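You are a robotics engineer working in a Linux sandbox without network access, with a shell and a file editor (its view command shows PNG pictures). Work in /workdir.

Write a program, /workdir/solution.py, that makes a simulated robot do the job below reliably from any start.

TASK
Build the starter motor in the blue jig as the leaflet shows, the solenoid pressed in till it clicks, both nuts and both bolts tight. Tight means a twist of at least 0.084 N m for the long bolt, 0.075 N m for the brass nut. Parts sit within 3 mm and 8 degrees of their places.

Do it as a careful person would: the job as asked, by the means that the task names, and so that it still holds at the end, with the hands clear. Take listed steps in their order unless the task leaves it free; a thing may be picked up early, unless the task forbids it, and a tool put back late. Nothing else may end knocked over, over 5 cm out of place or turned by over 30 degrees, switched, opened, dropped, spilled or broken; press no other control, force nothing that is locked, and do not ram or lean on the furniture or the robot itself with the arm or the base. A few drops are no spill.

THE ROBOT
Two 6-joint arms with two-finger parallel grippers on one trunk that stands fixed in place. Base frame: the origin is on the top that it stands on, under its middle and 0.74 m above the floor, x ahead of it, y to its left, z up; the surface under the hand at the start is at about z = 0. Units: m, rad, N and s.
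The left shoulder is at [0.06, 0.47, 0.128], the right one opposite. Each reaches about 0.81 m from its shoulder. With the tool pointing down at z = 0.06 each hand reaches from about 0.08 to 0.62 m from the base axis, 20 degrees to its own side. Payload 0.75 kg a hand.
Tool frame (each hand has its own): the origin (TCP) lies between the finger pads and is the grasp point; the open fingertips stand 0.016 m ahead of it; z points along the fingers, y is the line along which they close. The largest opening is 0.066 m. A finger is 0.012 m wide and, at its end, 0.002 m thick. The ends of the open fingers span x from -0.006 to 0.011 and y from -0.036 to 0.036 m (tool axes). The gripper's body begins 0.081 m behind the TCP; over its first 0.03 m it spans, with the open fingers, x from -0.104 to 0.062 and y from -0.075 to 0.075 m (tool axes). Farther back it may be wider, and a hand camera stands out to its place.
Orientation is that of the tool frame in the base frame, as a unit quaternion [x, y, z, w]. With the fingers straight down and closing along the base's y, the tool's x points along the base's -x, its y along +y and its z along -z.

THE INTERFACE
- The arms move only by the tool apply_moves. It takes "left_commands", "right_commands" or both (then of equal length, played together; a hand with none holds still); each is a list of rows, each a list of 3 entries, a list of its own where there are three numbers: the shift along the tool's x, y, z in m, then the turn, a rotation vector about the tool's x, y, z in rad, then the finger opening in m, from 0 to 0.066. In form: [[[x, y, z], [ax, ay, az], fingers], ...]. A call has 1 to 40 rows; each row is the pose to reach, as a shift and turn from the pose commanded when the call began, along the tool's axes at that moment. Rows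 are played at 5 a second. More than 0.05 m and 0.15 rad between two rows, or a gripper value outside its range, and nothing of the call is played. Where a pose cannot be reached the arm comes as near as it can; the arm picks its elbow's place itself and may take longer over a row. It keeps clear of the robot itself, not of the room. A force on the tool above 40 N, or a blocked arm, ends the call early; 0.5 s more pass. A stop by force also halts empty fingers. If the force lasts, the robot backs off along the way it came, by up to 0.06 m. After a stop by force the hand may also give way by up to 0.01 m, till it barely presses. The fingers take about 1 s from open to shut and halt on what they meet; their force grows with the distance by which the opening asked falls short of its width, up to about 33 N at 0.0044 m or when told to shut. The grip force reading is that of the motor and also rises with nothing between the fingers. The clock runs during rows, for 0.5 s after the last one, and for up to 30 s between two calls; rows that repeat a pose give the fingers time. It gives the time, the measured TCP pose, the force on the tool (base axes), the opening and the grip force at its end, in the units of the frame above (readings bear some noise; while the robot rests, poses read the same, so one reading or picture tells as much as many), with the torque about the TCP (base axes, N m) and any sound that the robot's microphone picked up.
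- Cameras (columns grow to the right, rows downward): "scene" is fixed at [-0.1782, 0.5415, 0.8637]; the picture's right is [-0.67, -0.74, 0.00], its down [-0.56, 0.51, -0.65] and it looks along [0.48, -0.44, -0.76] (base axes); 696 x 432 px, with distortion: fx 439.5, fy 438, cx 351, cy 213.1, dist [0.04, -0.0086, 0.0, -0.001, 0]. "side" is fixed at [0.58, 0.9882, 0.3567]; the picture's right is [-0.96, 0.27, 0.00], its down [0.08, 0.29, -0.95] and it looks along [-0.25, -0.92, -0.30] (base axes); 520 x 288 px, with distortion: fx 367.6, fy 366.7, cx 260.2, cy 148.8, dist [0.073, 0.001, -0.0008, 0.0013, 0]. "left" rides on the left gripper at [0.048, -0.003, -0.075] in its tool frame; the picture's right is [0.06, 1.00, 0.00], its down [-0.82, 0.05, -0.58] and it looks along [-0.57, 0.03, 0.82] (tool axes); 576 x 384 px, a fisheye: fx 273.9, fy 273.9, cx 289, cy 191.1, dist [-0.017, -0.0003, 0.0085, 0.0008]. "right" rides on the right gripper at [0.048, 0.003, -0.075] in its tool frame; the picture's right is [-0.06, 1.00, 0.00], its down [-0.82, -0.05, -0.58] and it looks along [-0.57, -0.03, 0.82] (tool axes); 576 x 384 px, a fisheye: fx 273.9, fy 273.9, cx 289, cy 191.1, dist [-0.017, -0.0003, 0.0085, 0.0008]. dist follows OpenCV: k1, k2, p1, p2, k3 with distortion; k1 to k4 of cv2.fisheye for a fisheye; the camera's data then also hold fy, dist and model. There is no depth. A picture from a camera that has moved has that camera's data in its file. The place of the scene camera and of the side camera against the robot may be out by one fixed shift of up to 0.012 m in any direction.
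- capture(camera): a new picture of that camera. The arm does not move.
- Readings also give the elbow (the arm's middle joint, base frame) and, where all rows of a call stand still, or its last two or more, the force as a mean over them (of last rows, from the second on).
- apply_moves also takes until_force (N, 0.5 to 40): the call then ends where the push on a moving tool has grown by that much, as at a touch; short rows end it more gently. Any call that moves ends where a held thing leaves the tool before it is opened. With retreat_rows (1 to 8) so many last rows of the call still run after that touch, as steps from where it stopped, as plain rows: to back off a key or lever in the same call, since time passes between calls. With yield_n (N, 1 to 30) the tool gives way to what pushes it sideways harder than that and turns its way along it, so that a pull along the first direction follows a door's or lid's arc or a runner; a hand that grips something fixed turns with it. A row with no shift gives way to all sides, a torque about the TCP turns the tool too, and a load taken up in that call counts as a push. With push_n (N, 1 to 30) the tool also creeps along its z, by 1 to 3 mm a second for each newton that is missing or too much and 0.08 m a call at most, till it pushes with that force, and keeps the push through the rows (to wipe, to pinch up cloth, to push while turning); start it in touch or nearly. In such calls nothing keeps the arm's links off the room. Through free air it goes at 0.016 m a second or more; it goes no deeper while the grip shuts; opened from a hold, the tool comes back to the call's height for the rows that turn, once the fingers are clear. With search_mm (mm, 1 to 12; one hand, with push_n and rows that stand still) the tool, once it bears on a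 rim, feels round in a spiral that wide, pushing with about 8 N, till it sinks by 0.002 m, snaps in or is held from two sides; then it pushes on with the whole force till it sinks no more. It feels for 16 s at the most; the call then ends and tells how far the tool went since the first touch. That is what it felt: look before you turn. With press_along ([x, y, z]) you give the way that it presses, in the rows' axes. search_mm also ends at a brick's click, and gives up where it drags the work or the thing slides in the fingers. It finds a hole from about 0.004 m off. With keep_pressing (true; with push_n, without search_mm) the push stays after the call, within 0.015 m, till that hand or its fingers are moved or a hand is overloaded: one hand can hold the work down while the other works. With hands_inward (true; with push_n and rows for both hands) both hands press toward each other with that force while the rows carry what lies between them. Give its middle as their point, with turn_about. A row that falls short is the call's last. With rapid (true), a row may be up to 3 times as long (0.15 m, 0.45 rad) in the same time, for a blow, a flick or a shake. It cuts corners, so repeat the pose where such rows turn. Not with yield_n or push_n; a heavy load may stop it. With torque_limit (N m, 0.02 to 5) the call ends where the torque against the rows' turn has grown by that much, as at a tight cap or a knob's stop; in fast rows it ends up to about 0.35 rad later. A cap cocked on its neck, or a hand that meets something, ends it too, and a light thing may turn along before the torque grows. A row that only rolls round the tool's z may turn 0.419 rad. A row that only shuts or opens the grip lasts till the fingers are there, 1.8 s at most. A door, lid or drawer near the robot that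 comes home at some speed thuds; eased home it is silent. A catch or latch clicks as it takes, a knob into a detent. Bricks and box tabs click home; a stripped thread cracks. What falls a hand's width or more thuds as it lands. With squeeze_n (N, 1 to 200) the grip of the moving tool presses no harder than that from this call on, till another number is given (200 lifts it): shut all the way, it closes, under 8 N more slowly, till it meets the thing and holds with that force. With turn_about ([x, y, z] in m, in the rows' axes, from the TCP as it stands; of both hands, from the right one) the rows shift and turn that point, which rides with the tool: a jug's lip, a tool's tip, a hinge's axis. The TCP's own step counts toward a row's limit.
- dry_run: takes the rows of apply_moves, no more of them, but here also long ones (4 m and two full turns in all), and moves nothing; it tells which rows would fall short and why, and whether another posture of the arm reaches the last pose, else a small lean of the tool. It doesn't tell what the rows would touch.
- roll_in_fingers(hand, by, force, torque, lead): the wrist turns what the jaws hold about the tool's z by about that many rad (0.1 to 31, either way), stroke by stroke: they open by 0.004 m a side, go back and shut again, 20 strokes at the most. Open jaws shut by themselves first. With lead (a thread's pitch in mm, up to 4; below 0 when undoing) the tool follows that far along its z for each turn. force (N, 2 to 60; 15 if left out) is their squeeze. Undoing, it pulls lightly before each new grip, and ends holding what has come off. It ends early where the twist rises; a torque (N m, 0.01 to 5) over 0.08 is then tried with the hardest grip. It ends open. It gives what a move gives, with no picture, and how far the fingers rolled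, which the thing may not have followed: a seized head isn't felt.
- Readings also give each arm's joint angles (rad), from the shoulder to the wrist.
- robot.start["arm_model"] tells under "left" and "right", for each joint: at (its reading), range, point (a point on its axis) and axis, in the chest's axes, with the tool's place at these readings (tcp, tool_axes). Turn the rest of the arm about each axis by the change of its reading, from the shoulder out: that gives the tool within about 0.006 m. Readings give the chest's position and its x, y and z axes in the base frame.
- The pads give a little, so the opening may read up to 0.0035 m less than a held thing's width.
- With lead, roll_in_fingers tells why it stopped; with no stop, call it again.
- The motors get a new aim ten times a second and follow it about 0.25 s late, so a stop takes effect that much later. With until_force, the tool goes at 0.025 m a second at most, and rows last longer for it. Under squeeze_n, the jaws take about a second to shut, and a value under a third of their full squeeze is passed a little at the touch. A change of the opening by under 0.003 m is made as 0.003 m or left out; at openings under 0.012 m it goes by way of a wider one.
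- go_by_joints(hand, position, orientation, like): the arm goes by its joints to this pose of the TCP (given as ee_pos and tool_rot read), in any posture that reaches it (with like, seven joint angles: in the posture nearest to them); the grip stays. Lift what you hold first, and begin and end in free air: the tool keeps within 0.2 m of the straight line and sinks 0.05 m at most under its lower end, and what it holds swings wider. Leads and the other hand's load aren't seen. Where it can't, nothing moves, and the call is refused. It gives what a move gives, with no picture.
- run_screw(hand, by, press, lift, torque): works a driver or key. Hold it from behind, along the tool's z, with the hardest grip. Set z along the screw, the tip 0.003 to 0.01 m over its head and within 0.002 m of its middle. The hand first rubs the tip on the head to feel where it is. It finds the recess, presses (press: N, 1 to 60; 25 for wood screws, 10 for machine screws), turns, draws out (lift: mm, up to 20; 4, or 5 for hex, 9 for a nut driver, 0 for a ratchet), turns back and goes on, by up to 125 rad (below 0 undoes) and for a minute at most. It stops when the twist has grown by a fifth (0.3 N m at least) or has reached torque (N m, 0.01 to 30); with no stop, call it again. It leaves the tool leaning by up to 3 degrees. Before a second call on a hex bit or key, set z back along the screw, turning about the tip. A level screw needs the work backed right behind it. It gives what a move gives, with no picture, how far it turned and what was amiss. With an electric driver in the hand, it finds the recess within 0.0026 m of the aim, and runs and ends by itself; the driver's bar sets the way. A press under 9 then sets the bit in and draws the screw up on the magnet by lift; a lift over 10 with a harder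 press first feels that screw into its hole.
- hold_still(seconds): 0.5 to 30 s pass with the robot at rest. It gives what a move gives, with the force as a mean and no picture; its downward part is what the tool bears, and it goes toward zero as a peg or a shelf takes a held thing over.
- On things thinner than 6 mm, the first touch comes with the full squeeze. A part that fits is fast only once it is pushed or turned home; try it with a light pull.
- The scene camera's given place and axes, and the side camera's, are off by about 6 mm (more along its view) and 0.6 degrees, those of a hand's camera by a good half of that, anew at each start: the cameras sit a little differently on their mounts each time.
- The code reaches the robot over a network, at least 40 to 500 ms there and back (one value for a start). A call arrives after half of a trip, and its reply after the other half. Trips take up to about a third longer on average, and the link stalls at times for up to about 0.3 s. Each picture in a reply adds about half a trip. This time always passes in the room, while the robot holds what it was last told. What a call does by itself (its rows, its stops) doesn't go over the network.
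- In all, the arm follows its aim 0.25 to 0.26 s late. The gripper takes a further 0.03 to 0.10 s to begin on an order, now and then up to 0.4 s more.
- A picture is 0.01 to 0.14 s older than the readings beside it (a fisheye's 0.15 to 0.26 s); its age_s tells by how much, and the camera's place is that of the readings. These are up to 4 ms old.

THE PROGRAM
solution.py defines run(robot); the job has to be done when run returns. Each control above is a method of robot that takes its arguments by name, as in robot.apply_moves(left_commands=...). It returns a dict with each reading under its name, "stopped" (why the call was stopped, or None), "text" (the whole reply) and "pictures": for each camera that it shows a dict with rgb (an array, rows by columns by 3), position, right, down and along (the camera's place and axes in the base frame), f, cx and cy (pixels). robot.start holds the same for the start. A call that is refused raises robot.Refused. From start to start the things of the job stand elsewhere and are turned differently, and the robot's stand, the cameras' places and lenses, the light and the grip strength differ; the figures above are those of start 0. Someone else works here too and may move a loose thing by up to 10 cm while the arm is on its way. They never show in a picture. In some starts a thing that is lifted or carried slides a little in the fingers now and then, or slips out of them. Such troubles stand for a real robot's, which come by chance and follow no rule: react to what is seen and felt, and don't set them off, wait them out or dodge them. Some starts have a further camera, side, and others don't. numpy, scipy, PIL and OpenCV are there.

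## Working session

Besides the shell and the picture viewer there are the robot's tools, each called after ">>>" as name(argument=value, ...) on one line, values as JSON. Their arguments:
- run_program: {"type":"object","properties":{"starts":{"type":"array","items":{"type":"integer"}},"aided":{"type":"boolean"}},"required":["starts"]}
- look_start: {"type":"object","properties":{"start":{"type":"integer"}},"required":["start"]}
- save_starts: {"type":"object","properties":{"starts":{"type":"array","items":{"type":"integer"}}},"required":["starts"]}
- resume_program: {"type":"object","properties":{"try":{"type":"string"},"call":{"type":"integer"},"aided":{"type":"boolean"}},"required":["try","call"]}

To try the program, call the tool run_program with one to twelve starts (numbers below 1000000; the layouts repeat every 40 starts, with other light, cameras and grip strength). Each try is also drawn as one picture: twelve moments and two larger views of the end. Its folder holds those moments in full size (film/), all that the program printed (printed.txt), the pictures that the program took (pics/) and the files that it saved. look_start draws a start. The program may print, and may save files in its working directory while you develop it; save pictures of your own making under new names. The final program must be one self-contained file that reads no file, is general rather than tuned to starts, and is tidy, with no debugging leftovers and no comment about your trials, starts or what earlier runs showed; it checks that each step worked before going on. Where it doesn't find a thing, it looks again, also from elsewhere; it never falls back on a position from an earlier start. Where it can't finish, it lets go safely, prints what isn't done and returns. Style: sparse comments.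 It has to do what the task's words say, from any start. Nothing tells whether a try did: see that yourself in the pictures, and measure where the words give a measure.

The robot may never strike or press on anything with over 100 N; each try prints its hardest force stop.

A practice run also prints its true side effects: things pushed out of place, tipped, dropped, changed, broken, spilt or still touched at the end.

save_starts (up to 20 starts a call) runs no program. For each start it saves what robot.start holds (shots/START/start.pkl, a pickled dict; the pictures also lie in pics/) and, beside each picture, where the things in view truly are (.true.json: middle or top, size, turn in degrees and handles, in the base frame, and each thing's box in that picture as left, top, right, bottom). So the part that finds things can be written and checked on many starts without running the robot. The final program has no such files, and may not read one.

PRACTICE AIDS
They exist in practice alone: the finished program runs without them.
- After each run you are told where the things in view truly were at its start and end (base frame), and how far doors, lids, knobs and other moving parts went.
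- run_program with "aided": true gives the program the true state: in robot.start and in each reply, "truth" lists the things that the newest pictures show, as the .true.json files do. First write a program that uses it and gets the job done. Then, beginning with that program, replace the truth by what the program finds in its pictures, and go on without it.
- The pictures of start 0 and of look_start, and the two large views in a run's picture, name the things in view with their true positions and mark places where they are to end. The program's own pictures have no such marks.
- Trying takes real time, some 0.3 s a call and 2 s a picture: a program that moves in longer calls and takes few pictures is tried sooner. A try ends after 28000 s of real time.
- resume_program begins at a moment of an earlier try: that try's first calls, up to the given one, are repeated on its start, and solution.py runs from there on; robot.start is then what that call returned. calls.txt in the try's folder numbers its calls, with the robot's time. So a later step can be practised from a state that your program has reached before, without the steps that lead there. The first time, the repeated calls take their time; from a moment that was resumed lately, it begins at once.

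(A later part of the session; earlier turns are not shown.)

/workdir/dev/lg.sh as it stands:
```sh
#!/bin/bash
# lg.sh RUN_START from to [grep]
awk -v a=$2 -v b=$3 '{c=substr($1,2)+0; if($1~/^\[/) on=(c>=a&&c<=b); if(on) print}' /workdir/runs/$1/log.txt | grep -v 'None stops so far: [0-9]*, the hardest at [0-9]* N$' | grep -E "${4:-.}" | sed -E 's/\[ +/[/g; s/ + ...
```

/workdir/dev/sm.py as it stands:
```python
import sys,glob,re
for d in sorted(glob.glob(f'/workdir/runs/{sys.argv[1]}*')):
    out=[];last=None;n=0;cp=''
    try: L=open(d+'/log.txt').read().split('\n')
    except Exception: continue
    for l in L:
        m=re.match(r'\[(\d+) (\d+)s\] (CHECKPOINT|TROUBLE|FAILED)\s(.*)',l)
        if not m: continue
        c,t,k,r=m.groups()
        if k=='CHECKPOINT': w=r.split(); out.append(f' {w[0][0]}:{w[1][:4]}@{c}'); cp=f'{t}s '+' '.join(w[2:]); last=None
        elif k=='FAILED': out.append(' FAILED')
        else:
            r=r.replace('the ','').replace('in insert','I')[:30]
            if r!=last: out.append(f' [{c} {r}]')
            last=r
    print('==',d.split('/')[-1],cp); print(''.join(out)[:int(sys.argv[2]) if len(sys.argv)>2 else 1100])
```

```bash
cd /workdir; python3 dev/sm.py 062 2200
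```

```text
== 062_start182 2182s real 2433 wait 2122 cpu 161
 p:nose@90 p:pini@127 p:ring@183 p:carr@212 p:plan@279 p:plan@316 p:plan@351 p:bear@397 p:arma@430 p:barr@472 p:plun@543 p:sole@584 c:sole@659 p:brus@688 p:nut@737 t:nut@768 p:nut@837 t:nut@870 p:cove@938 p:bolt@992 p:bolt@1076 s:bolt@1161 t:bolt@1232 t:bolt@1310 e:1331@1331
== 062_start185 2924s rss 361 1766 real 3074 wait 2668 cpu 255
 p:nose@90 p:pini@135 p:ring@192 p:carr@233 p:plan@298 p:plan@340 p:plan@392 p:bear@437 [440 bearing isn't where it was] [470 I bearing slipped out of finge] [470 bearing slipped out of fingers] p:arma@527 p:barr@563 [572 fingers missed barrel] p:plun@632 [636 plunger isn't where it was] [779 no grasp was found for plunger] FAILED p:sole@779 c:sole@832 p:brus@861 p:nut@913 t:nut@1002 p:nut@1087 t:nut@1139 p:cove@1206 p:bolt@1267 p:bolt@1361 s:bolt@1461 [1497 fingers came off bolt] t:bolt@1547 [1574 fingers came off bolt] t:bolt@1766 [1784 fingers came off bolt]
== 062_start186 2094s real 2247 wait 1886 cpu 196
 p:nose@91 p:pini@128 p:ring@171 p:carr@203 p:plan@250 p:plan@291 p:plan@326 p:bear@363 p:arma@395 p:barr@439 p:plun@513 p:sole@551 c:sole@616 p:brus@645 p:nut@700 t:nut@733 p:nut@805 t:nut@848 p:cove@916 p:bolt@960 p:bolt@1035 s:bolt@1125 t:bolt@1200 [1274 fingers came off bolt] t:bolt@1312 e:1328@1328
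== 062_start189 1810s real 2010 wait 1700 cpu 159
 p:nose@89 p:pini@132 p:ring@187 p:carr@223 p:plan@280 p:plan@314 p:plan@352 p:bear@386 p:arma@421 p:barr@462 p:plun@516 p:sole@553 c:sole@602 p:brus@632 p:nut@675 t:nut@716 p:nut@782 t:nut@813 p:cove@881 p:bolt@931 p:bolt@1001 s:bolt@1077 t:bolt@1132 [1196 fingers came off bolt] t:bolt@1227 e:1243@1243
== 062_start190 2348s real 2576 wait 2250 cpu 164
 p:nose@91 p:pini@130 p:ring@171 [179 fingers missed ring] p:carr@223 p:plan@298 p:plan@333 p:plan@370 p:bear@411 p:arma@445 p:barr@484 p:plun@547 p:sole@582 c:sole@630 p:brus@660 p:nut@704 t:nut@758 p:nut@831 t:nut@863 p:cove@925 p:bolt@976 p:bolt@1051 s:bolt@1166 t:bolt@1232 t:bolt@1386 e:1413@1413
== 062_start191 1976s real 2305 wait 1961 cpu 180
 p:nose@90 p:pini@134 p:ring@190 [198 fingers missed ring] p:carr@250 p:plan@304 [315 fingers missed planet] p:plan@348 p:plan@396 p:bear@454 p:arma@488 [492 armature isn't where it was] p:barr@549 p:plun@612 p:sole@655 c:sole@696 p:brus@723 p:nut@766 t:nut@804 p:nut@876 t:nut@914 p:cove@973 p:bolt@1018 p:bolt@1156 s:bolt@1241 t:bolt@1310 t:bolt@1456 e:1478@1478
== 062_start192 1811s rss 375 1228 real 1862 wait 1465 cpu 218
 p:nose@147 p:pini@187 p:ring@266 p:carr@301 [318 fingers missed carrier] [321 carrier isn't where it was] p:plan@454 [466 fingers missed planet] p:plan@524 p:plan@560 p:bear@595 p:arma@638 p:barr@679 p:plun@732 p:sole@769 [814 fingers missed solenoid] c:sole@881 p:brus@910 p:nut@960 t:nut@1009 [1057 fingers came off nut] p:nut@1110 t:nut@1160 p:cove@1228 [1234 cover isn't where it was] [1259 I cover slipped out of fingers] [1259 cover slipped out of fingers] [1349 fingers missed cover] [1352 cover isn't where it was] [1379 no grasp was found for cover] [1390 cover isn't where it was] [1428 fingers missed cover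] [1431 cover isn't where it was] [1533 fingers missed cover] FAILED
== 062_start193 3010s rss 364 2166 real 3107 wait 2475 cpu 474
 p:nose@90 p:pini@137 p:ring@185 p:carr@220 p:plan@280 p:plan@330 [338 fingers missed planet] [394 planet isn't where it was] [440 fingers missed planet] [444 planet isn't where it was] p:plan@454 p:bear@511 [644 I bearing doesn't go in] FAILED p:arma@1011 [1154 I armature doesn't go in] p:barr@1412 [1436 I right arm can't reach along ] p:plun@1519 p:sole@1561 c:sole@1612 p:brus@1652 [1673 fingers missed brushes] p:nut@1763 [1767 nut is turned otherwise than i] [1779 fingers missed nut] t:nut@1822 [1839 fingers came off nut] p:nut@1968 [1974 nut isn't where it was] t:nut@2018 p:cove@2113 p:bolt@2166 [2182 fingers missed bolt]
== 062_start194 2198s real 2616 wait 2288 cpu 178
 p:nose@90 [108 I nose slipped out of fingers] [108 nose slipped out of fingers] p:pini@172 p:ring@226 p:carr@267 p:plan@323 p:plan@356 p:plan@396 p:bear@438 p:arma@475 p:barr@519 p:plun@574 p:sole@631 c:sole@682 p:brus@713 p:nut@770 t:nut@805 p:nut@877 t:nut@925 p:cove@1002 p:bolt@1048 p:bolt@1209 s:bolt@1317 t:bolt@1371 t:bolt@1538 e:1559@1559
```

```bash
cd /workdir; W=220 dev/lg.sh 062_start185 560 790 | grep -v "study\|lower\|route" | head -70; grep -h "plunger" runs/062_start185/log.txt | head -3 | cut -c1-200
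```

```text
[563 873s] inspect armature [0.7 0.2 0.4 0.3 0.1 -0.4] 0.59 0.60
[563 873s] TRUTH [('nose casting', [0.324, -0.045, 0.079], -90.0, 0), ('armature', [0.325, -0.03, 0.167], 94.0, 0)]
[563 873s] CHECKPOINT place barrel rss 361 563 real 732 wait 485 cpu 109
[563 873s] plan right [np.int64(7), np.int64(19)] True -1.21 -0.60 [0. 20.]
[566 882s] locate barrel [0.5 -0.4 0.3] [0.1 0.4 -5.3] tool [-0.7 -0.1 1.4 0. -0.2 -0.1] 0.49
[569 886s] locate barrel [-0.2 0.5 -1.1] [0.4 -0.2 -4.4] tool [0.6 0.1 -1.8 -0. 0. -0.1] 0.49
[570 887s] reply apply_moves None right hand out of reach, approached as far as the arm can: row 3 (row 3: the arm would meet the robot's body; short by 0.008 m and 0.017 rad)
[570 887s] at grasp [1.4 1.1 -16.1 1. -0.3 -1.9] [2.2 -3.7 1.5]
[572 890s] TROUBLE the fingers missed the barrel
[572 890s] plan right [np.int64(11), np.int64(19)] True -1.35 -0.60 [0. 20.]
[576 896s] locate barrel [0.1 0.7 0.2] [-0.5 0.3 5.3] tool [-0.7 -0.1 1. -0.1 -0.1 -0. ] 0.54
[579 900s] locate barrel [-0. 0.4 -0.4] [0.7 -0.3 -2.1] tool [0.2 -0.3 -0.5 0.1 0. 0. ] 0.51
[582 904s] at grasp [-0. -0.4 0.1 -0. -0.4 -0.1] [1.5 0.6 2.7]
[583 906s] gap 4.40 2.50 33.10 [0.5 -0.4 0.9 -0. 0.2 -0.2]
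[585 908s] held barrel [2. -1. 0.9 0.4 0.1 -0.5] 0.57 0.50 -0.07 
[585 908s] insert -1.54 [0. 6.]
[591 926s] held barrel [-0. 0.4 0.1 0.2 0.1 0.2] 0.58 0.58 -0.00 
[591 926s] over barrel [-0.9 -0.8 1. -0.4 0.9 -0.5] 0.54 0.68 [('est-true', array([-0.9, -1.2, 0.8]), 1, 2.2)]
[591 926s] gate [-5.3 1.4 10.7] [0.6 2.1 0.1]
[597 933s] held barrel [1. 1.1 -0.7 0.6 -0.9 0.9] 0.60 0.60 0.00 
[597 933s] over barrel [1.1 0.8 -0.4 0.4 -0.9 0.1] 0.59 0.70 [('est-true', array([0.1, -1.2, 1.5]), 1, 1.0)]
[597 933s] gate [-0.1 0.6 -1.7] [0.1 -1. 0. ]
[604 940s] held barrel [0.1 0.7 -0.6 0.4 -0.2 0.5] 0.58 0.60 0.02 
[604 940s] over barrel [-0.1 0.5 -0.3 0.3 -0. 0. ] 0.58 0.66 [('est-true', array([0.1, -0.2, 1.7]), 1, 0.2)]
[604 940s] gate [-1. 0.5 -3.5] [-0. 0.2 -0. ]
[619 962s] held barrel [0.3 1.2 -0.6 0.7 -0.5 0.9] 0.56 0.54 -0.03 
[619 962s] over barrel [-0.5 -0. 0.4 0. 0.4 -0.2] 0.54 0.63 [('est-true', array([0.6, -0. , 0.6]), 2, 1.4)]
[619 962s] gate [-1.4 0.3 -1.6] [-0.8 1.1 -0.6]
[627 974s] pressed [0.7 0.6 -0.5] [4.5 0.9 6.4] 4.20
[627 974s] down [0.2 0.9 -0.5 0.3 0.3 -0.2]
[632 979s] inspect barrel [-0.1 -0.8 -1. -0.3 0.4 1.5] 0.59 0.63
[632 979s] TRUTH [('nose casting', [0.324, -0.045, 0.079], -90.0, 0), ('magnet barrel', [0.325, -0.031, 0.155], 128.0, 0)]
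[632 979s] CHECKPOINT place plunger rss 361 632 real 828 wait 573 cpu 115
[636 986s] examine plunger 2 [0.9 6.3 2.2 14.9 -5. -0.3] 0.17 95.92
[636 986s] TROUBLE the plunger isn't where it was
[643 997s] found plunger 5.34 [4.1 2.1] [524.2 162. 24.5] 90.59
[647 1006s] examine plunger 2 [1.8 -1.4 -0.6 -4.5 -1.3 -0.1] 0.25 92.98
[647 1006s] TROUBLE the plunger isn't where it was
[654 1019s] found plunger 0.31 [4. 0.2] [479.6 235.6 63.6] 2.61
[654 1019s] plan left [np.int64(12), np.int64(14)] True -1.61 -1.20 [0. 20.]
[658 1035s] locate plunger [-2.5 1. -1.3] [-1.1 1.6 -0.8] tool [6.8 -0.2 -2.6 0.2 1.6 0.2] 0.23
[658 1035s] TROUBLE the plunger isn't where it was
[666 1046s] found plunger 3.53 [5.3 1. ] [540.2 148.1 19.1] 18.31
[669 1050s] examine plunger 2 [1.1 3. 4.2 1.5 -0.7 -0.6] 0.46 18.27
[669 1050s] plan left [np.int64(17), np.int64(8)] False -0.24 -0.00 [0. 20.]
[672 1060s] locate plunger [2.4 -3.8 -0.8] [0.1 1.9 -6.7] tool [0.4 1.4 -3.7 -0.9 0. -0. ] 0.42
[677 1066s] locate plunger [0.2 -1.1 0. ] [-3.3 1.4 -11.4] tool [1.4 0.1 0.1 -0.2 0.7 -0. ] 0.26
[677 1066s] TROUBLE the plunger isn't where it was
[686 1083s] found plunger 1.45 [4.2 1.3] [538.8 149. 19.2] 178.56
[689 1090s] examine plunger 2 [-0.8 -2.3 0.4 1.9 2.7 0.2] 0.29 175.98
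[689 1090s] TROUBLE the plunger isn't where it was
[696 1103s] found plunger 3.49 [4.4 1.5] [539. 149. 19.1] 1.64
[696 1103s] plan left [np.int64(0), np.int64(2)] True -1.92 -1.20 [0. 20.]
[699 1114s] locate plunger [13.5 -1.2 0.2] [-0.7 -1.2 -1.5] tool [2.5 0.3 -1.8 -0.2 0.9 0.2] 0.23
[699 1114s] TROUBLE the plunger isn't where it was
[708 1131s] found plunger 5.58 [5. 1.4] [539.8 161.3 23.8] 93.01
[711 1134s] examine plunger 2 [2.5 0.6 3.7 1. 6.8 0.1] 0.39 86.26
[711 1134s] plan left [np.int64(23), np.int64(14)] True -3.09 -1.20 [0. 12.]
[714 1167s] locate plunger [-1.5 -5.8 -0.1] [0.9 0.2 -5.7] tool [0.8 0.6 -0.5 -0.1 -0.2 -0.1] 0.26
[714 1167s] TROUBLE the plunger isn't where it was
[722 1181s] found plunger 5.17 [4.4 1.7] [539.5 161.4 28.2] 89.31
[726 1190s] examine plunger 2 [1.7 -1.5 6.9 -1.5 -2.5 0.3] 0.35 91.24
[726 1190s] plan left [np.int64(2), np.int64(14)] True -4.79 -1.20 [2. 7.]
[729 1199s] locate plunger [7.3 3.7 0. ] [-0.6 -0. 5.6] tool [-0.3 -1.4 0.8 0.3 0.2 0. ] 0.33
[733 1204s] locate plunger [-0.2 0.4 0. ] [-0.8 -0.1 0.8] tool [-0.3 0.1 0.2 -0. 0.1 -0. ] 0.25
[733 1204s] TROUBLE the plunger isn't where it was
[741 1218s] found plunger 0.17 [5.2 0.1] [481.2 236.5 64.3] 176.73
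[745 1230s] examine plunger 2 [-6.4 -6. -0.2 -6. 4.1 -1.2] 0.26 173.42
[745 1230s] TROUBLE the plunger isn't where it was
[752 1241s] found plunger 0.80 [4.8 0.3] [476. 237.9 62.3] 5.81
[90 160s] found plunger 7.85 [4.5 2.4] [549.  213.6  16.7] 90.31
[632 979s] CHECKPOINT place plunger rss 361 632 real 828 wait 573 cpu 115
[636 986s] examine plunger 2 [ 0.9  6.3  2.2 14.9 -5.  -0.3] 0.17 95.92
```

```bash
cd /workdir; W=220 dev/lg.sh 062_start192 1228 1540 | grep -v "study\|lower\|route" | head -90
```

```text
[1228 1811s] TRUTH [('new solenoid', [0.325, -0.095, 0.153], -91.0, 0)]
[1228 1811s] CHECKPOINT place cover rss 375 1228 real 1862 wait 1465 cpu 218
[1234 1822s] turn cover [-110 -104 -104 -108 -105 -105 -108 -106 -105 -106 -108 -112 -113 -111 -112 -113 -112 -106 -107 -112 -112 -113 -115 -114]
[1234 1822s] notch 1.02 2.51
[1234 1822s] examine cover 2 [-2.8 -2.6 0.9 1.4 1. -163.5] 0.02 1.20
[1234 1822s] TROUBLE the cover isn't where it was
[1241 1833s] found cover 32.32 [6.2 2.3] [289.4 -321.7 20.5] 0.39
[1245 1839s] turn cover [135 136 72 68 69 69 68 61 72 81 80 123 123 124 70 63 64 63 67 71 78 79 88 135]
[1245 1839s] notch 0.05 0.00
[1245 1839s] examine cover 2 [0.3 0.9 0.1 -0.1 -1.7 0.3] 0.64 1.68
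[1245 1839s] plan right [np.int64(12), np.int64(3)] True -0.87 -0.40 [0. 20.]
[1248 1846s] locate cover [1.1 1.2 0.2] [-0.5 0.8 -0.6] tool [0.4 -0.2 0.8 -0.1 -0.2 0. ] 0.58
[1251 1849s] locate cover [0.1 0. 0. ] [0.1 0.1 -0.2] tool [0.1 -0. 0. 0. 0. -0. ] 0.53
[1252 1851s] at grasp [0.4 -0.4 0.4 0.1 0.1 0.1] [0.5 1.1 3.4]
[1255 1854s] gap 19.20 20.20 32.60 [-0.1 -1.4 1.9 0.1 0.2 0. ]
[1257 1856s] held cover [-0.5 -0. 2.3 -0.2 3.5 0.5] 0.66 0.66 0.00 
[1257 1856s] insert -0.39 [0. 6.]
[1259 1865s] reply apply_moves stopped in row 5 (right hand): the held thing left the tool; the commanded pose is now the measured one 
[1259 1865s] TROUBLE in insert the cover slipped out of the fingers
[1259 1865s] TROUBLE the cover slipped out of the fingers
[1333 1958s] found cover 9.93 [3.8 2. ] [185.9 -245. 23.8] 3.82
[1337 1973s] turn cover [11 5 -9 -5 -8 -15 -18 -11 -5 -7 -9 4 1 5 -24 -16 -16 -19 -23 -10 -1 -3 -4 12]
[1337 1973s] notch 3.84 1.20
[1337 1973s] examine cover 2 [3.7 -1.4 -0.8 2.5 -2.3 0.2] 0.33 7.94
[1337 1973s] plan right [np.int64(1), np.int64(7)] True -0.95 -0.40 [0. 20.]
[1340 1978s] locate cover [-2.2 2.5 1. ] [0.2 -1.7 -6.7] tool [-1.4 -0.5 4.7 0.2 0.3 -0.1] 0.37
[1342 1980s] locate cover [0.3 -0.7 -1.2] [-0.2 0. -1.1] tool [0.8 0.5 -1.9 -0.1 0.1 -0. ] 0.41
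[1344 1983s] at grasp [0. -0.1 -0.4 0.1 0. 0. ] [-0.3 -1.1 -1.4]
[1347 1986s] gap 0.00 20.20 26.10 [-0.6 -0.1 -0.6 0.1 0. 0. ]
[1349 1990s] TROUBLE the fingers missed the cover
[1349 1990s] plan right [np.int64(8), np.int64(3)] True -1.04 -0.40 [0. 20.]
[1352 1996s] locate cover [1.6 1.6 0.3] [2.5 0.4 -5.9] tool [1.1 0.7 1.2 -0.2 1. -0.2] 0.27
[1352 1996s] TROUBLE the cover isn't where it was
[1360 2007s] found cover 14.39 [4.2 2.2] [185.6 -246.1 25.4] 1.54
[1364 2016s] turn cover [9 7 -10 -11 -14 -19 -17 -19 -13 -13 -19 5 6 3 -12 -15 -15 -16 -23 -15 -11 -9 -8 9]
[1364 2016s] notch 3.62 1.41
[1364 2016s] examine cover 2 [2.7 0.6 -0.2 0.2 -4.2 1.5] 0.33 5.82
[1364 2016s] plan right [np.int64(14), np.int64(2)] True -1.60 -0.60 [0. 20.]
[1367 2026s] locate cover [-1.2 -0.6 -0.3] [-1.2 -0.2 -2. ] tool [-0.4 -0.2 -1.5 0.4 -0. -0.2] 0.27
[1367 2026s] TROUBLE the cover isn't where it was
[1375 2037s] found cover 3.91 [3.8 1.6] [186.1 -246.3 18.8] 177.46
[1379 2047s] turn cover [32 22 20 19 9 11 5 4 4 5 14 41 37 35 21 27 21 19 5 -1 15 18 12 26]
[1379 2047s] examine cover 2 [4.9 -2. -1.2 -25.6 6.1 169.6] 0.43 165.73
[1379 2047s] TROUBLE no grasp was found for the cover
[1386 2056s] found cover 11.75 [3.9 2.2] [184. -246.7 20.7] 1.02
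[1390 2064s] turn cover [-8 -8 -9 -30 -28 -27 -30 -36 -31 -28 -26 -22 -14 -10 -24 -26 -20 -33 -29 -34 -33 -21 -22 -32]
[1390 2064s] notch 1.43 3.57
[1390 2064s] examine cover 2 [-0.6 -0.6 1.3 -9.8 2.8 -169.9] 0.28 6.09
[1390 2064s] TROUBLE the cover isn't where it was
[1397 2073s] found cover 14.37 [4.2 2.2] [185.1 -246.3 26.8] 1.07
[1401 2080s] turn cover [8 0 -7 -15 -15 -15 -19 -17 -13 -10 -17 0 4 -1 -23 -18 -17 -22 -15 -16 -11 -10 -9 1]
[1401 2080s] notch 3.52 1.31
[1401 2080s] examine cover 2 [4.1 -1.7 -1.6 -1.7 -5.5 1.7] 0.32 6.24
[1401 2080s] plan right [np.int64(10), np.int64(3)] True -1.75 -0.40 [0. 20.]
[1404 2089s] locate cover [-0.5 1.2 -0.1] [-0.3 0.5 5.8] tool [0.2 -0.1 -0.4 0.2 0.1 0. ] 0.31
[1404 2089s] TROUBLE the cover isn't where it was
[1412 2099s] found cover 13.74 [4.2 2.2] [185.3 -246.6 25.6] 2.11
[1416 2107s] turn cover [13 12 -7 -6 -11 -12 -11 -8 -4 -4 -13 16 8 9 -20 -10 -10 -14 -17 -6 -3 -1 -5 13]
[1416 2107s] notch 1.04 4.10
[1416 2107s] examine cover 2 [3.9 -0.6 -0.6 1.4 -5.7 6.7] 0.33 8.07
[1416 2107s] plan right [np.int64(0), np.int64(7)] True -1.89 -0.40 [0. 20.]
[1419 2113s] locate cover [-0.6 3.6 0.5] [-0.3 -0.5 1.9] tool [-0.9 -0.8 2.1 0.1 0.1 0. ] 0.38
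[1421 2115s] locate cover [-0.1 -1. -0.7] [-1.2 -1.5 -1.9] tool [0.4 0.7 -0.8 -0.2 0.2 -0. ] 0.38
[1423 2118s] at grasp [-0.5 -0.5 -0.2 0.2 0. 0. ] [-0.2 -0.6 -3.3]
[1426 2121s] gap 0.00 20.20 25.90 [-0.5 0.1 -1.2 0. -0.2 0.1]
[1428 2124s] TROUBLE the fingers missed the cover
[1428 2124s] plan right [np.int64(7), np.int64(3)] True -2.23 -0.40 [0. 20.]
[1431 2131s] locate cover [1.7 3.6 0. ] [0.5 1.2 -5.8] tool [0.8 0.1 -0.3 0.3 0.3 -0.2] 0.25
[1431 2131s] TROUBLE the cover isn't where it was
[1439 2142s] found cover 11.73 [3.9 2.1] [185.3 -247. 26.2] 2.18
[1443 2150s] turn cover [0 1 -32 -19 -20 -29 -28 -20 -17 -18 -21 0 -2 -5 -26 -26 -27 -21 -26 -27 -15 -16 -30 0]
[1443 2150s] notch 0.91 4.04
[1443 2150s] examine cover 2 [-3.4 -0.4 1. -11.6 0.2 -172.2] 0.30 8.58
[1443 2150s] TROUBLE the cover isn't where it was
[1516 2244s] found cover 9.87 [3.8 1.9] [185.7 -245.9 23.2] 1.63
[1520 2258s] turn cover [0 1 -6 -10 -12 -18 -15 -19 -16 -7 -12 5 -9 -8 -12 -24 -11 -18 -28 -14 -13 -5 -15 9]
[1520 2258s] notch 3.47 1.29
[1520 2258s] examine cover 2 [1.9 1.1 0.6 0.9 -1.6 1.2] 0.31 8.02
[1520 2258s] plan right [np.int64(18), np.int64(8)] True -2.13 -0.60 [0. 20.]
[1523 2270s] locate cover [-1.9 -0.2 1. ] [-0.1 -0.2 -1.2] tool [-2.3 -0.3 4.5 0.1 -0.3 0. ] 0.40
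[1527 2273s] locate cover [-0.4 0.7 0.3] [-0.2 -1.8 1.3] tool [-0.5 0.4 0.3 0.1 -0.1 0.1] 0.33
[1528 2276s] at grasp [-0.3 -0.1 0.8 -0. -0.2 -0. ] [-1.1 1. 3.8]
[1531 2279s] gap 0.00 20.20 26.20 [-1. 0.6 1.7 -0.1 -0.1 0.3]
[1533 2282s] TROUBLE the fingers missed the cover
[1533 2282s] FAILED place cover the cover couldn't be put in its place: the fingers missed the cover
```

```bash
cd /workdir; W=220 dev/lg.sh 062_start193 280 560 | grep -v "study\|route" | head -120
```

```text
[280 410s] inspect carrier [0. 0. 0. 0.3 0.6 0.3] 0.56 0.57
[280 410s] TRUTH [('nose casting', [0.324, 0.055, 0.079], -90.0, 0), ('planet carrier', [0.325, 0.07, 0.08], 173.0, 0)]
[280 410s] CHECKPOINT place planet rss 357 280 real 379 wait 209 cpu 62
[280 410s] plan left [np.int64(6), np.int64(9)] True -1.72 -0.60 [0. 20.]
[283 416s] locate planet [-0.6 2. 0.1] [-0.5 -0.1 -5.2] tool [-0. 0. 0.7 0. -0.2 -0. ] 0.55
[286 418s] locate planet [-0.3 0.1 0.1] [-0.2 -0.1 -1.5] tool [-0. -0.3 0.2 0. -0. -0. ] 0.43
[289 422s] at grasp [0. -0.4 0.7 -0. 0.1 0.1] [5. -2. -1.8]
[292 426s] gap 16.80 18.00 29.50 [-1.5 0.6 0.6 -0.2 -0.2 0.3]
[294 427s] held planet [0.7 -1.8 -0.7 -0. -0.6 -0.6] 0.48 0.45 -0.02 
[294 427s] insert -0.79 [9. 6.]
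[299 432s] held planet [0. -0.7 -0.3 -0.2 -0.4 -0.4] 0.52 0.53 0.00 
[299 432s] over planet [-1.6 0.9 0.2 0.9 1.2 -0.3] 0.49 0.46 [('est-true', array([-0.4, 2. , 1.2]), 1, 1.6)]
[299 432s] gate [-1.1 0.2 8.7] [0.9 1.3 -1.2]
[306 438s] held planet [0. 0.9 -0.4 0.9 0.1 0.1] 0.43 0.36 -0.07 
[306 438s] over planet [1.3 -1.4 0.6 -1.2 -1.9 0.1] 0.49 0.49 [('est-true', array([0.3, -0. , 1.4]), 1, 2.6)]
[306 438s] gate [0.3 -1. 0.9] [-1.4 -2.2 0.7]
[310 442s] held planet [0.5 1.2 -0.9 0.5 -0.6 -0.6] 0.51 0.46 -0.05 
[310 442s] over planet [0.3 0.7 -0.3 0.7 -1.7 0.2] 0.52 0.57 [('est-true', array([0.9, 1.5, 0.6]), 2, 1.7)]
[310 442s] gate [0.7 0.9 0.1] [0.6 -1.5 0.9]
[314 446s] lower 5.99 [-0.4 -1.6 0.9] [1. -0.1 2.3] 16.80
[315 448s] lower 0.00 [0.7 -2.4 3.2] [3. 0. 8.] 17.20
[315 448s] caught 3.16 [0. 0.]
[318 449s] held planet [0.3 0.6 0. 0.6 0.1 0.4] 0.29 0.40 0.12 [0.4 1. -0.7 5.9 -2.4 -4.4]
[318 449s] over planet [-0.4 -0.5 1.4 -2.2 0.2 0.1] 0.41 0.38 [('est-true', array([0.2, 0.5, 2. ]), 7, 2.2)]
[318 449s] gate [0. -1.5 2.3] [-2.2 0.2 0.2]
[321 451s] held planet [-0.1 0.3 -0.4 0.1 0.1 0.1] 0.57 0.56 -0.01 
[321 451s] over planet [-0.4 -0.2 -0.9 -0.9 0. -0.1] 0.58 0.49 [('est-true', array([0.5, 1. , 2.1]), 5, 1.0)]
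[321 451s] gate [-0. 0.2 -1.6] [-1. -0. -1.5]
[325 456s] lower 0.00 [0.8 0.5 0.1] [1.2 -0.9 2.5] 16.80
[325 456s] down [0.7 0.6 9.1 -0.1 -0.1 -0. ]
[330 460s] inspect planet [-0.4 0.4 -1.1 0. 0.3 0.6] 0.49 0.51
[330 460s] TRUTH [('planet carrier', [0.325, 0.069, 0.08], 173.0, 0), ('planet gear', [0.207, 0.378, 0.006], -99.0, 0), ('planet gear', [0.323, 0.054, 0.113], 128.0, 0), ('planet gear', [0.405, 0.585, 0.006], 94.0, 0)]
[330 460s] CHECKPOINT place planet rss 357 330 real 421 wait 242 cpu 67
[330 460s] plan left [np.int64(15), np.int64(9)] True -1.65 -0.60 [0. 20.]
[333 470s] locate planet [-0.5 -1.7 0.1] [0.4 -0.3 1. ] tool [-0. -0.1 0.5 0. -0.2 0. ] 0.62
[335 472s] locate planet [0.1 -0. 0.1] [0.2 -0.2 -0.1] tool [-0.1 -0.1 0.1 0. -0. 0. ] 0.52
[336 473s] reply apply_moves None left hand out of reach, approached as far as the arm can: row 5 (row 5: the arm would meet the robot's body; short by 0.005 m and 0.0 rad)
[336 473s] at grasp [-0.4 -0.4 -5.8 0.1 0. -0.2] [-0.8 -1.1 2.2]
[338 476s] TROUBLE the fingers missed the planet
[338 476s] plan left [np.int64(3), np.int64(3)] True -1.75 -0.60 [0. 20.]
[342 485s] locate planet [-0.5 0.1 -0. ] [-0.1 0.2 -7.1] tool [-0.1 -0.1 -0. 0. -0.1 -0.1] 0.65
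[344 487s] locate planet [-0.1 0.1 0. ] [0.1 0.2 -0.9] tool [0. -0.1 0. 0. -0. -0. ] 0.60
[345 489s] reply apply_moves None left hand out of reach, approached as far as the arm can: row 6 (row 6: the arm would meet the robot's body; short by 0.003 m and 0.0 rad)
[345 489s] at grasp [1.4 -0.2 -3.4 -0.3 0. -0.3] [-2. -3.3 9.6]
[347 492s] reply apply_moves stopped in row 1 (left hand): the held thing left the tool; the commanded pose is now the measured one 
[348 493s] gap 16.80 18.00 31.20 [1.8 -0.3 -3.6 -0.1 0. 0.1]
[350 494s] held planet [0.4 0.2 0.1 0. 0.1 -0.1] 0.58 0.58 -0.00 
[350 494s] insert -1.02 [9. 6.]
[356 506s] held planet [0.3 0.1 0. 0.1 -0. -0. ] 0.59 0.58 -0.02 
[356 506s] over planet [2.3 2.4 -2.1 0.8 -0. 0.1] 0.60 0.64 [('est-true', array([-0.7, 1. , 1.8]), 0, 1.2)]
[356 506s] gate [3.7 1.4 4. ] [0.6 1.1 0.2]
[362 511s] held planet [0. 0.1 0.1 -0. -0. 0.1] 0.56 0.55 -0.00 
[362 511s] over planet [0.4 0.2 -1.3 -0.2 -1.5 -0.2] 0.56 0.54 [('est-true', array([0.4, 0.9, 0.3]), 1, 1.3)]
[362 511s] gate [1.3 0.3 -2.7] [0.2 -1.3 -0.1]
[369 517s] held planet [0.3 0.4 0.8 0.1 0. -0. ] 0.58 0.57 -0.01 
[369 517s] over planet [2.4 2.3 -3.2 -0.2 -1.7 0. ] 0.58 0.54 [('est-true', array([2.8, 2.1, -2.9]), 1, 2.0)]
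[369 517s] gate [2. 2.9 -2. ] [-0.1 -2. -0. ]
[372 519s] held planet [0.4 0.7 1.6 0.1 0.2 -0.2] 0.58 0.59 0.00 
[372 519s] over planet [0.6 0.6 -0. 0.3 -1.2 -0.1] 0.59 0.51 [('est-true', array([3.9, 1.9, -3. ]), 2, 1.6)]
[372 519s] gate [0.7 1.1 0.9] [0.3 -1.6 -0.3]
[377 525s] lower 6.40 [0.6 0.2 0.7] [-0.4 0.9 1.9] 16.80
[378 526s] lower 0.00 [-0.2 0.5 0. ] [0. -1.1 1.6] 16.80
[378 526s] down [-0.3 0.4 9. -0. -0. -0.2]
[383 530s] inspect planet [-10.6 -1.3 10.6 -7.8 -7.7 2.4] 0.57 0.57
[391 542s] inspect planet [-5.3 -1.7 7.9 11.9 9.2 10.1] 0.40 0.40
[391 542s] plan right [np.int64(2), np.int64(2)] True -2.43 -0.80 [0. 12.]
[394 550s] locate planet [-4.4 -17. -0.1] [0.5 -0.1 -4.7] tool [-1.6 3. 1.4 -0.4 -0.1 -0.1] 0.32
[394 550s] TROUBLE the planet isn't where it was
[403 565s] inspect planet [11.1 12.7 -10.8 -6.7 7. -2. ] 0.46 0.46
[403 565s] plan left [np.int64(6), np.int64(4)] True -4.36 -0.40 [0. 7.]
[407 603s] locate planet [-0.4 -5.8 0.1] [0. 0.1 0.5] tool [1.3 -0.2 0.2 -0. 0.2 0. ] 0.64
[410 606s] locate planet [0. 0. 0.] [0. 0. -0.] tool [0. 0. 0. -0. -0. 0.] 0.00
[410 606s] TROUBLE the planet isn't where it was
[419 618s] inspect planet [-3.7 -0.8 0.4 0.1 -0.2 -0.3] 0.32 0.39
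[419 618s] plan right [np.int64(18), np.int64(3)] True -2.10 -0.60 [0. 20.]
[422 625s] locate planet [-8. 4.6 0.4] [0.5 0.3 0.3] tool [1.8 -1.9 1.5 0.4 0.4 -0.1] 0.37
[429 631s] locate planet [0.5 0.1 0. ] [0.1 -0.6 -0.3] tool [0.1 0.2 -0. -0.1 0. 0. ] 0.41
[435 639s] at grasp [0.7 -2.5 -0.9 0. -0.1 -0.1] [2.1 1.3 -1.6]
[438 643s] gap 0.00 18.00 21.10 [-6.5 5.4 -3.8 -0.1 -0.9 -1. ]
[440 646s] TROUBLE the fingers missed the planet
[440 646s] plan left [np.int64(9), np.int64(2)] True -3.08 -0.80 [0. 20.]
[444 671s] locate planet [-1.8 7.5 -0.1] [-0.2 -0.5 4.9] tool [-1.3 -0.9 0.4 0.2 -0. -0. ] 0.22
[444 671s] TROUBLE the planet isn't where it was
[454 686s] inspect planet [-2.3 1.1 -0.9 -0.3 -0.3 0.2] 0.34 0.37
[454 686s] TRUTH [('planet carrier', [0.325, 0.069, 0.08], 139.0, 0), ('planet gear', [0.341, 0.07, 0.12], -156.0, 44), ('planet gear', [0.314, 0.058, 0.113], 95.0, 0), ('planet gear', [0.405, 0.585, 0.006], 94.0, 0)]
[454 686s] CHECKPOINT place planet rss 357 454 real 621 wait 359 cpu 127
[454 686s] plan left [np.int64(23), np.int64(2)] True -2.43 -0.80 [0. 20.]
[457 692s] locate planet [-0.6 0.9 -0.1] [0.2 -0.1 -10. ] tool [-0.3 -0.1 -0.1 -0. -0. -0.1] 0.67
[461 696s] locate planet [-0.1 -0.1 0. ] [0.2 -0.1 -0.3] tool [0. 0.2 0. 0. -0. -0. ] 0.62
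[465 701s] at grasp [0. -0.5 -0.1 0.1 0. -0.1] [-3.3 -2.7 1.1]
[468 703s] gap 16.80 18.00 31.20 [-0.4 0.2 0.3 0.2 -0.1 0.3]
[470 705s] held planet [0.2 0.3 0.1 0.2 -0.1 -0.2] 0.57 0.58 0.00 
[470 705s] insert -1.62 [9. 6.]
[475 714s] held planet [-0.1 -0.1 -0.2 -0.4 0.1 0.4] 0.53 0.53 -0.00 
[475 714s] over planet [-0.1 -0.2 -0.2 -0.8 0.7 -0.1] 0.51 0.67 [('est-true', array([0.6, 0.6, 1.1]), 1, 1.2)]
[475 714s] gate [0.9 -3.7 9.1] [-1.1 0.5 4.7]
[480 718s] held planet [-0.2 0. -0.1 -0.1 -0. 0.1] 0.49 0.50 0.01 
[480 718s] over planet [-0.4 0. -0.1 -0.2 0.6 0.1] 0.49 0.70 [('est-true', array([0.4, 0.6, 0.7]), 0, 0.7)]
[480 718s] gate [0.2 0.2 -0.3] [-0.2 0.7 -2.1]
[485 722s] held planet [-0. 0.1 0.1 -0.2 -0.1 0.2] 0.48 0.48 -0.00 
[485 722s] over planet [0.3 0.1 0.1 -0.3 0.2 0.1] 0.48 0.64 [('est-true', array([-0.1, 0.2, 1.4]), 1, 0.3)]
[485 722s] gate [-0.8 -0.8 0.6] [-0.2 0.1 3.4]
[490 728s] lower 6.21 [-0.4 0.2 0.8] [0.7 -1.1 2.9] 16.80
[491 730s] lower 0.00 [0.3 -0.4 2.7] [-0.1 -0.4 3.6] 16.80
[491 730s] caught 2.70 [0. 0.]
[494 731s] held planet [0.3 -0.6 0.2 -0.5 -0.2 0.4] 0.53 0.51 -0.02 
[494 731s] over planet [0.4 -0.8 0.1 -0.6 -0.4 0.1] 0.53 0.43 [('est-true', array([0. , -0. , 0.1]), 1, 0.8)]
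[494 731s] gate [0.1 -2.4 0.7] [-0.6 -0.5 -0.7]
[498 736s] lower 0.00 [0.1 -0.6 2.3] [-0.1 0.1 6.1] 16.80
[498 736s] down [0.4 -0.5 11.3 -0.1 -0.4 -0. ]
[503 740s] inspect planet [-3.7 -0.4 0.4 0.1 -0.3 0.1] 0.41 0.42
[511 750s] inspect planet [-1.2 -1.9 -1.1 0.3 -0.5 0.1] 0.41 0.44
[511 750s] TRUTH [('planet carrier', [0.325, 0.069, 0.08], 139.0, 0), ('planet gear', [0.341, 0.07, 0.12], -156.0, 44), ('planet gear', [0.314, 0.057, 0.113], 95.0, 0), ('planet gear', [0.312, 0.077, 0.116], 134.0, 90)]
[511 750s] CHECKPOINT place bearing rss 357 511 real 672 wait 404 cpu 132
[511 750s] plan left [np.int64(18), np.int64(4)] True -0.75 -0.00 [0. 20.]
[515 761s] locate bearing [0.1 0.1 -0. ] [-0.8 0. -1. ] tool [0.1 -0. -0.2 -0. 0.3 -0. ] 0.80
[517 763s] locate bearing [0.2 0.2 0. ] [-0.1 0. -0.1] tool [-0.1 -0.1 0. 0. -0. -0. ] 0.71
[522 768s] at grasp [0.1 0.7 0.1 -0.1 -0.1 0.1] [0.1 3.3 -1.7]
[525 771s] gap 20.80 21.00 30.10 [-2. 1.5 -1.7 -0.3 -0.3 0.1]
[527 773s] held bearing [0.1 1.5 0.3 1.8 -0.5 -0. ] 0.69 0.70 0.01 
```

```bash
cd /workdir; cat dev/ov.py; ls runs/062_start193/ov | grep "^03[5-9]" | tr '\n' ' '; W=220 dev/lg.sh 062_start193 350 384 | grep "study\|over"
```

```text
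import sys,glob,cv2,numpy as np
# usage: ov.py run cols scale crop(x0,y0,x1,y1 or -) prefixes...
run,cols,sc,crop=sys.argv[1],int(sys.argv[2]),float(sys.argv[3]),sys.argv[4]
d=sorted(glob.glob(f'/workdir/runs/{run}*'))[0]; fs=sorted(glob.glob(d+'/ov/*.jpg'),key=lambda f:int(f.split('_')[-1].split('.')[0])); ims=[]
for p in sys.argv[5:]:
    c=[f for f in fs if int(f.split('/')[-1][:4])==int(p)]
    if not c: print('none',p); continue
    im=cv2.imread(c[-1])
    for k in range(0,im.shape[1],1152):
        x=im[:,k:k+1152]
        if crop!='-': a=list(map(int,crop.split(','))); x=x[a[1]:a[3],a[0]:a[2]]
        x=cv2.resize(x,None,fx=sc,fy=sc,interpolation=cv2.INTER_AREA if sc<1 else cv2.INTER_CUBIC); cv2.putText(x,p,(3,14),0,0.5,(0,255,255),1); ims.append(x)
h=max(i.shape[0] for i in ims); w=max(i.shape[1] for i in ims); out=np.zeros((-(-len(ims)//cols)*h,cols*w,3),np.uint8)
for k,i in enumerate(ims): out[k//cols*h:k//cols*h+i.shape[0],k%cols*w:k%cols*w+i.shape[1]]=i
cv2.imwrite('/workdir/tmp/o.png',out)
0350_86.jpg 0350_87.jpg 0356_88.jpg 0356_89.jpg 0356_90.jpg 0362_91.jpg 0362_92.jpg 0362_93.jpg 0369_94.jpg 0369_95.jpg 0369_96.jpg 0372_97.jpg 0372_98.jpg 0372_99.jpg 0383_100.jpg 0383_101.jpg 0383_102.jpg 0383_103.jpg 0383_104.jpg 0391_105.jpg 0391_106.jpg 0391_107.jpg 0391_108.jpg 0391_109.jpg 0394_110.jpg [356 506s] study l[-1.4 -0.5 0.2] 0.58 r[0.9 -0.6 0.2] 0.51 motor [0. -0.6] [-0.2 -0.4 -1.4]
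[356 506s] over planet [2.3 2.4 -2.1 0.8 -0. 0.1] 0.60 0.64 [('est-true', array([-0.7, 1. , 1.8]), 0, 1.2)]
[362 511s] study l[-0.3 -1.2 0.2] 0.59 r[0.2 -0.3 -0.2] 0.51 motor [0.1 -0.2] [-0. 0.1 0.4]
[362 511s] over planet [0.4 0.2 -1.3 -0.2 -1.5 -0.2] 0.56 0.54 [('est-true', array([0.4, 0.9, 0.3]), 1, 1.3)]
[369 517s] study l[0.3 -0.4 -0. ] 0.56 r[0.5 -0.2 -0.4] 0.51 motor [0. -0.1] [0.1 0.1 0.1]
[369 517s] over planet [2.4 2.3 -3.2 -0.2 -1.7 0. ] 0.58 0.54 [('est-true', array([2.8, 2.1, -2.9]), 1, 2.0)]
[372 519s] study l[-0.2 0.3 -0. ] 0.58 r[0. -0.1 0.3] 0.51 motor [0. -0.2] [0.1 -0. 0. ]
[372 519s] over planet [0.6 0.6 -0. 0.3 -1.2 -0.1] 0.59 0.51 [('est-true', array([3.9, 1.9, -3. ]), 2, 1.6)]
[383 530s] study l[0.5 0.6 -0.5] 0.59 r[0.3 -0.3 0.1] 0.52 motor [0.2 0.2]
```

```bash
cd /workdir; python3 dev/ov.py 062_start193 4 0.9 330,130,830,530 356 362 369 372
```

```text
(no output)
```

View /workdir/tmp/o.png

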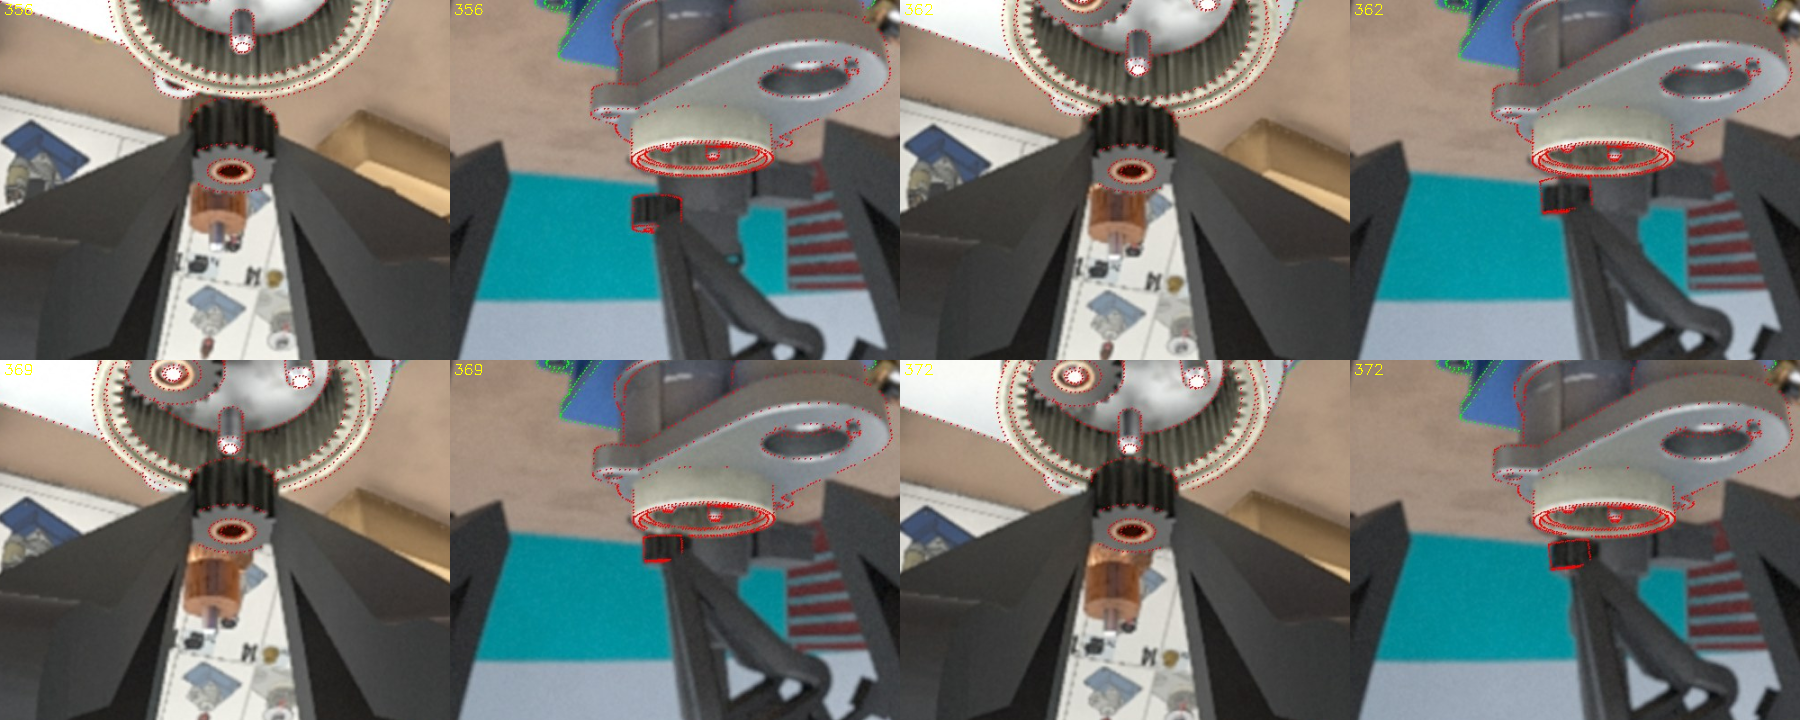

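```bash
cd /workdir; python3 dev/ov.py 062_start193 8 2.2 480,270,660,420 356 362 369 372; python3 - <<'EOF'
import cv2,numpy as np
im=cv2.imread('/workdir/tmp/o.png'); w=im.shape[1]//8
out=np.hstack([im[:,k*w:(k+1)*w] for k in (1,3,5,7)]); out=(255*(out/255.)**0.6).astype(np.uint8)
cv2.imwrite('/workdir/tmp/o.png',out)
EOF
```

```text
(no output)
```

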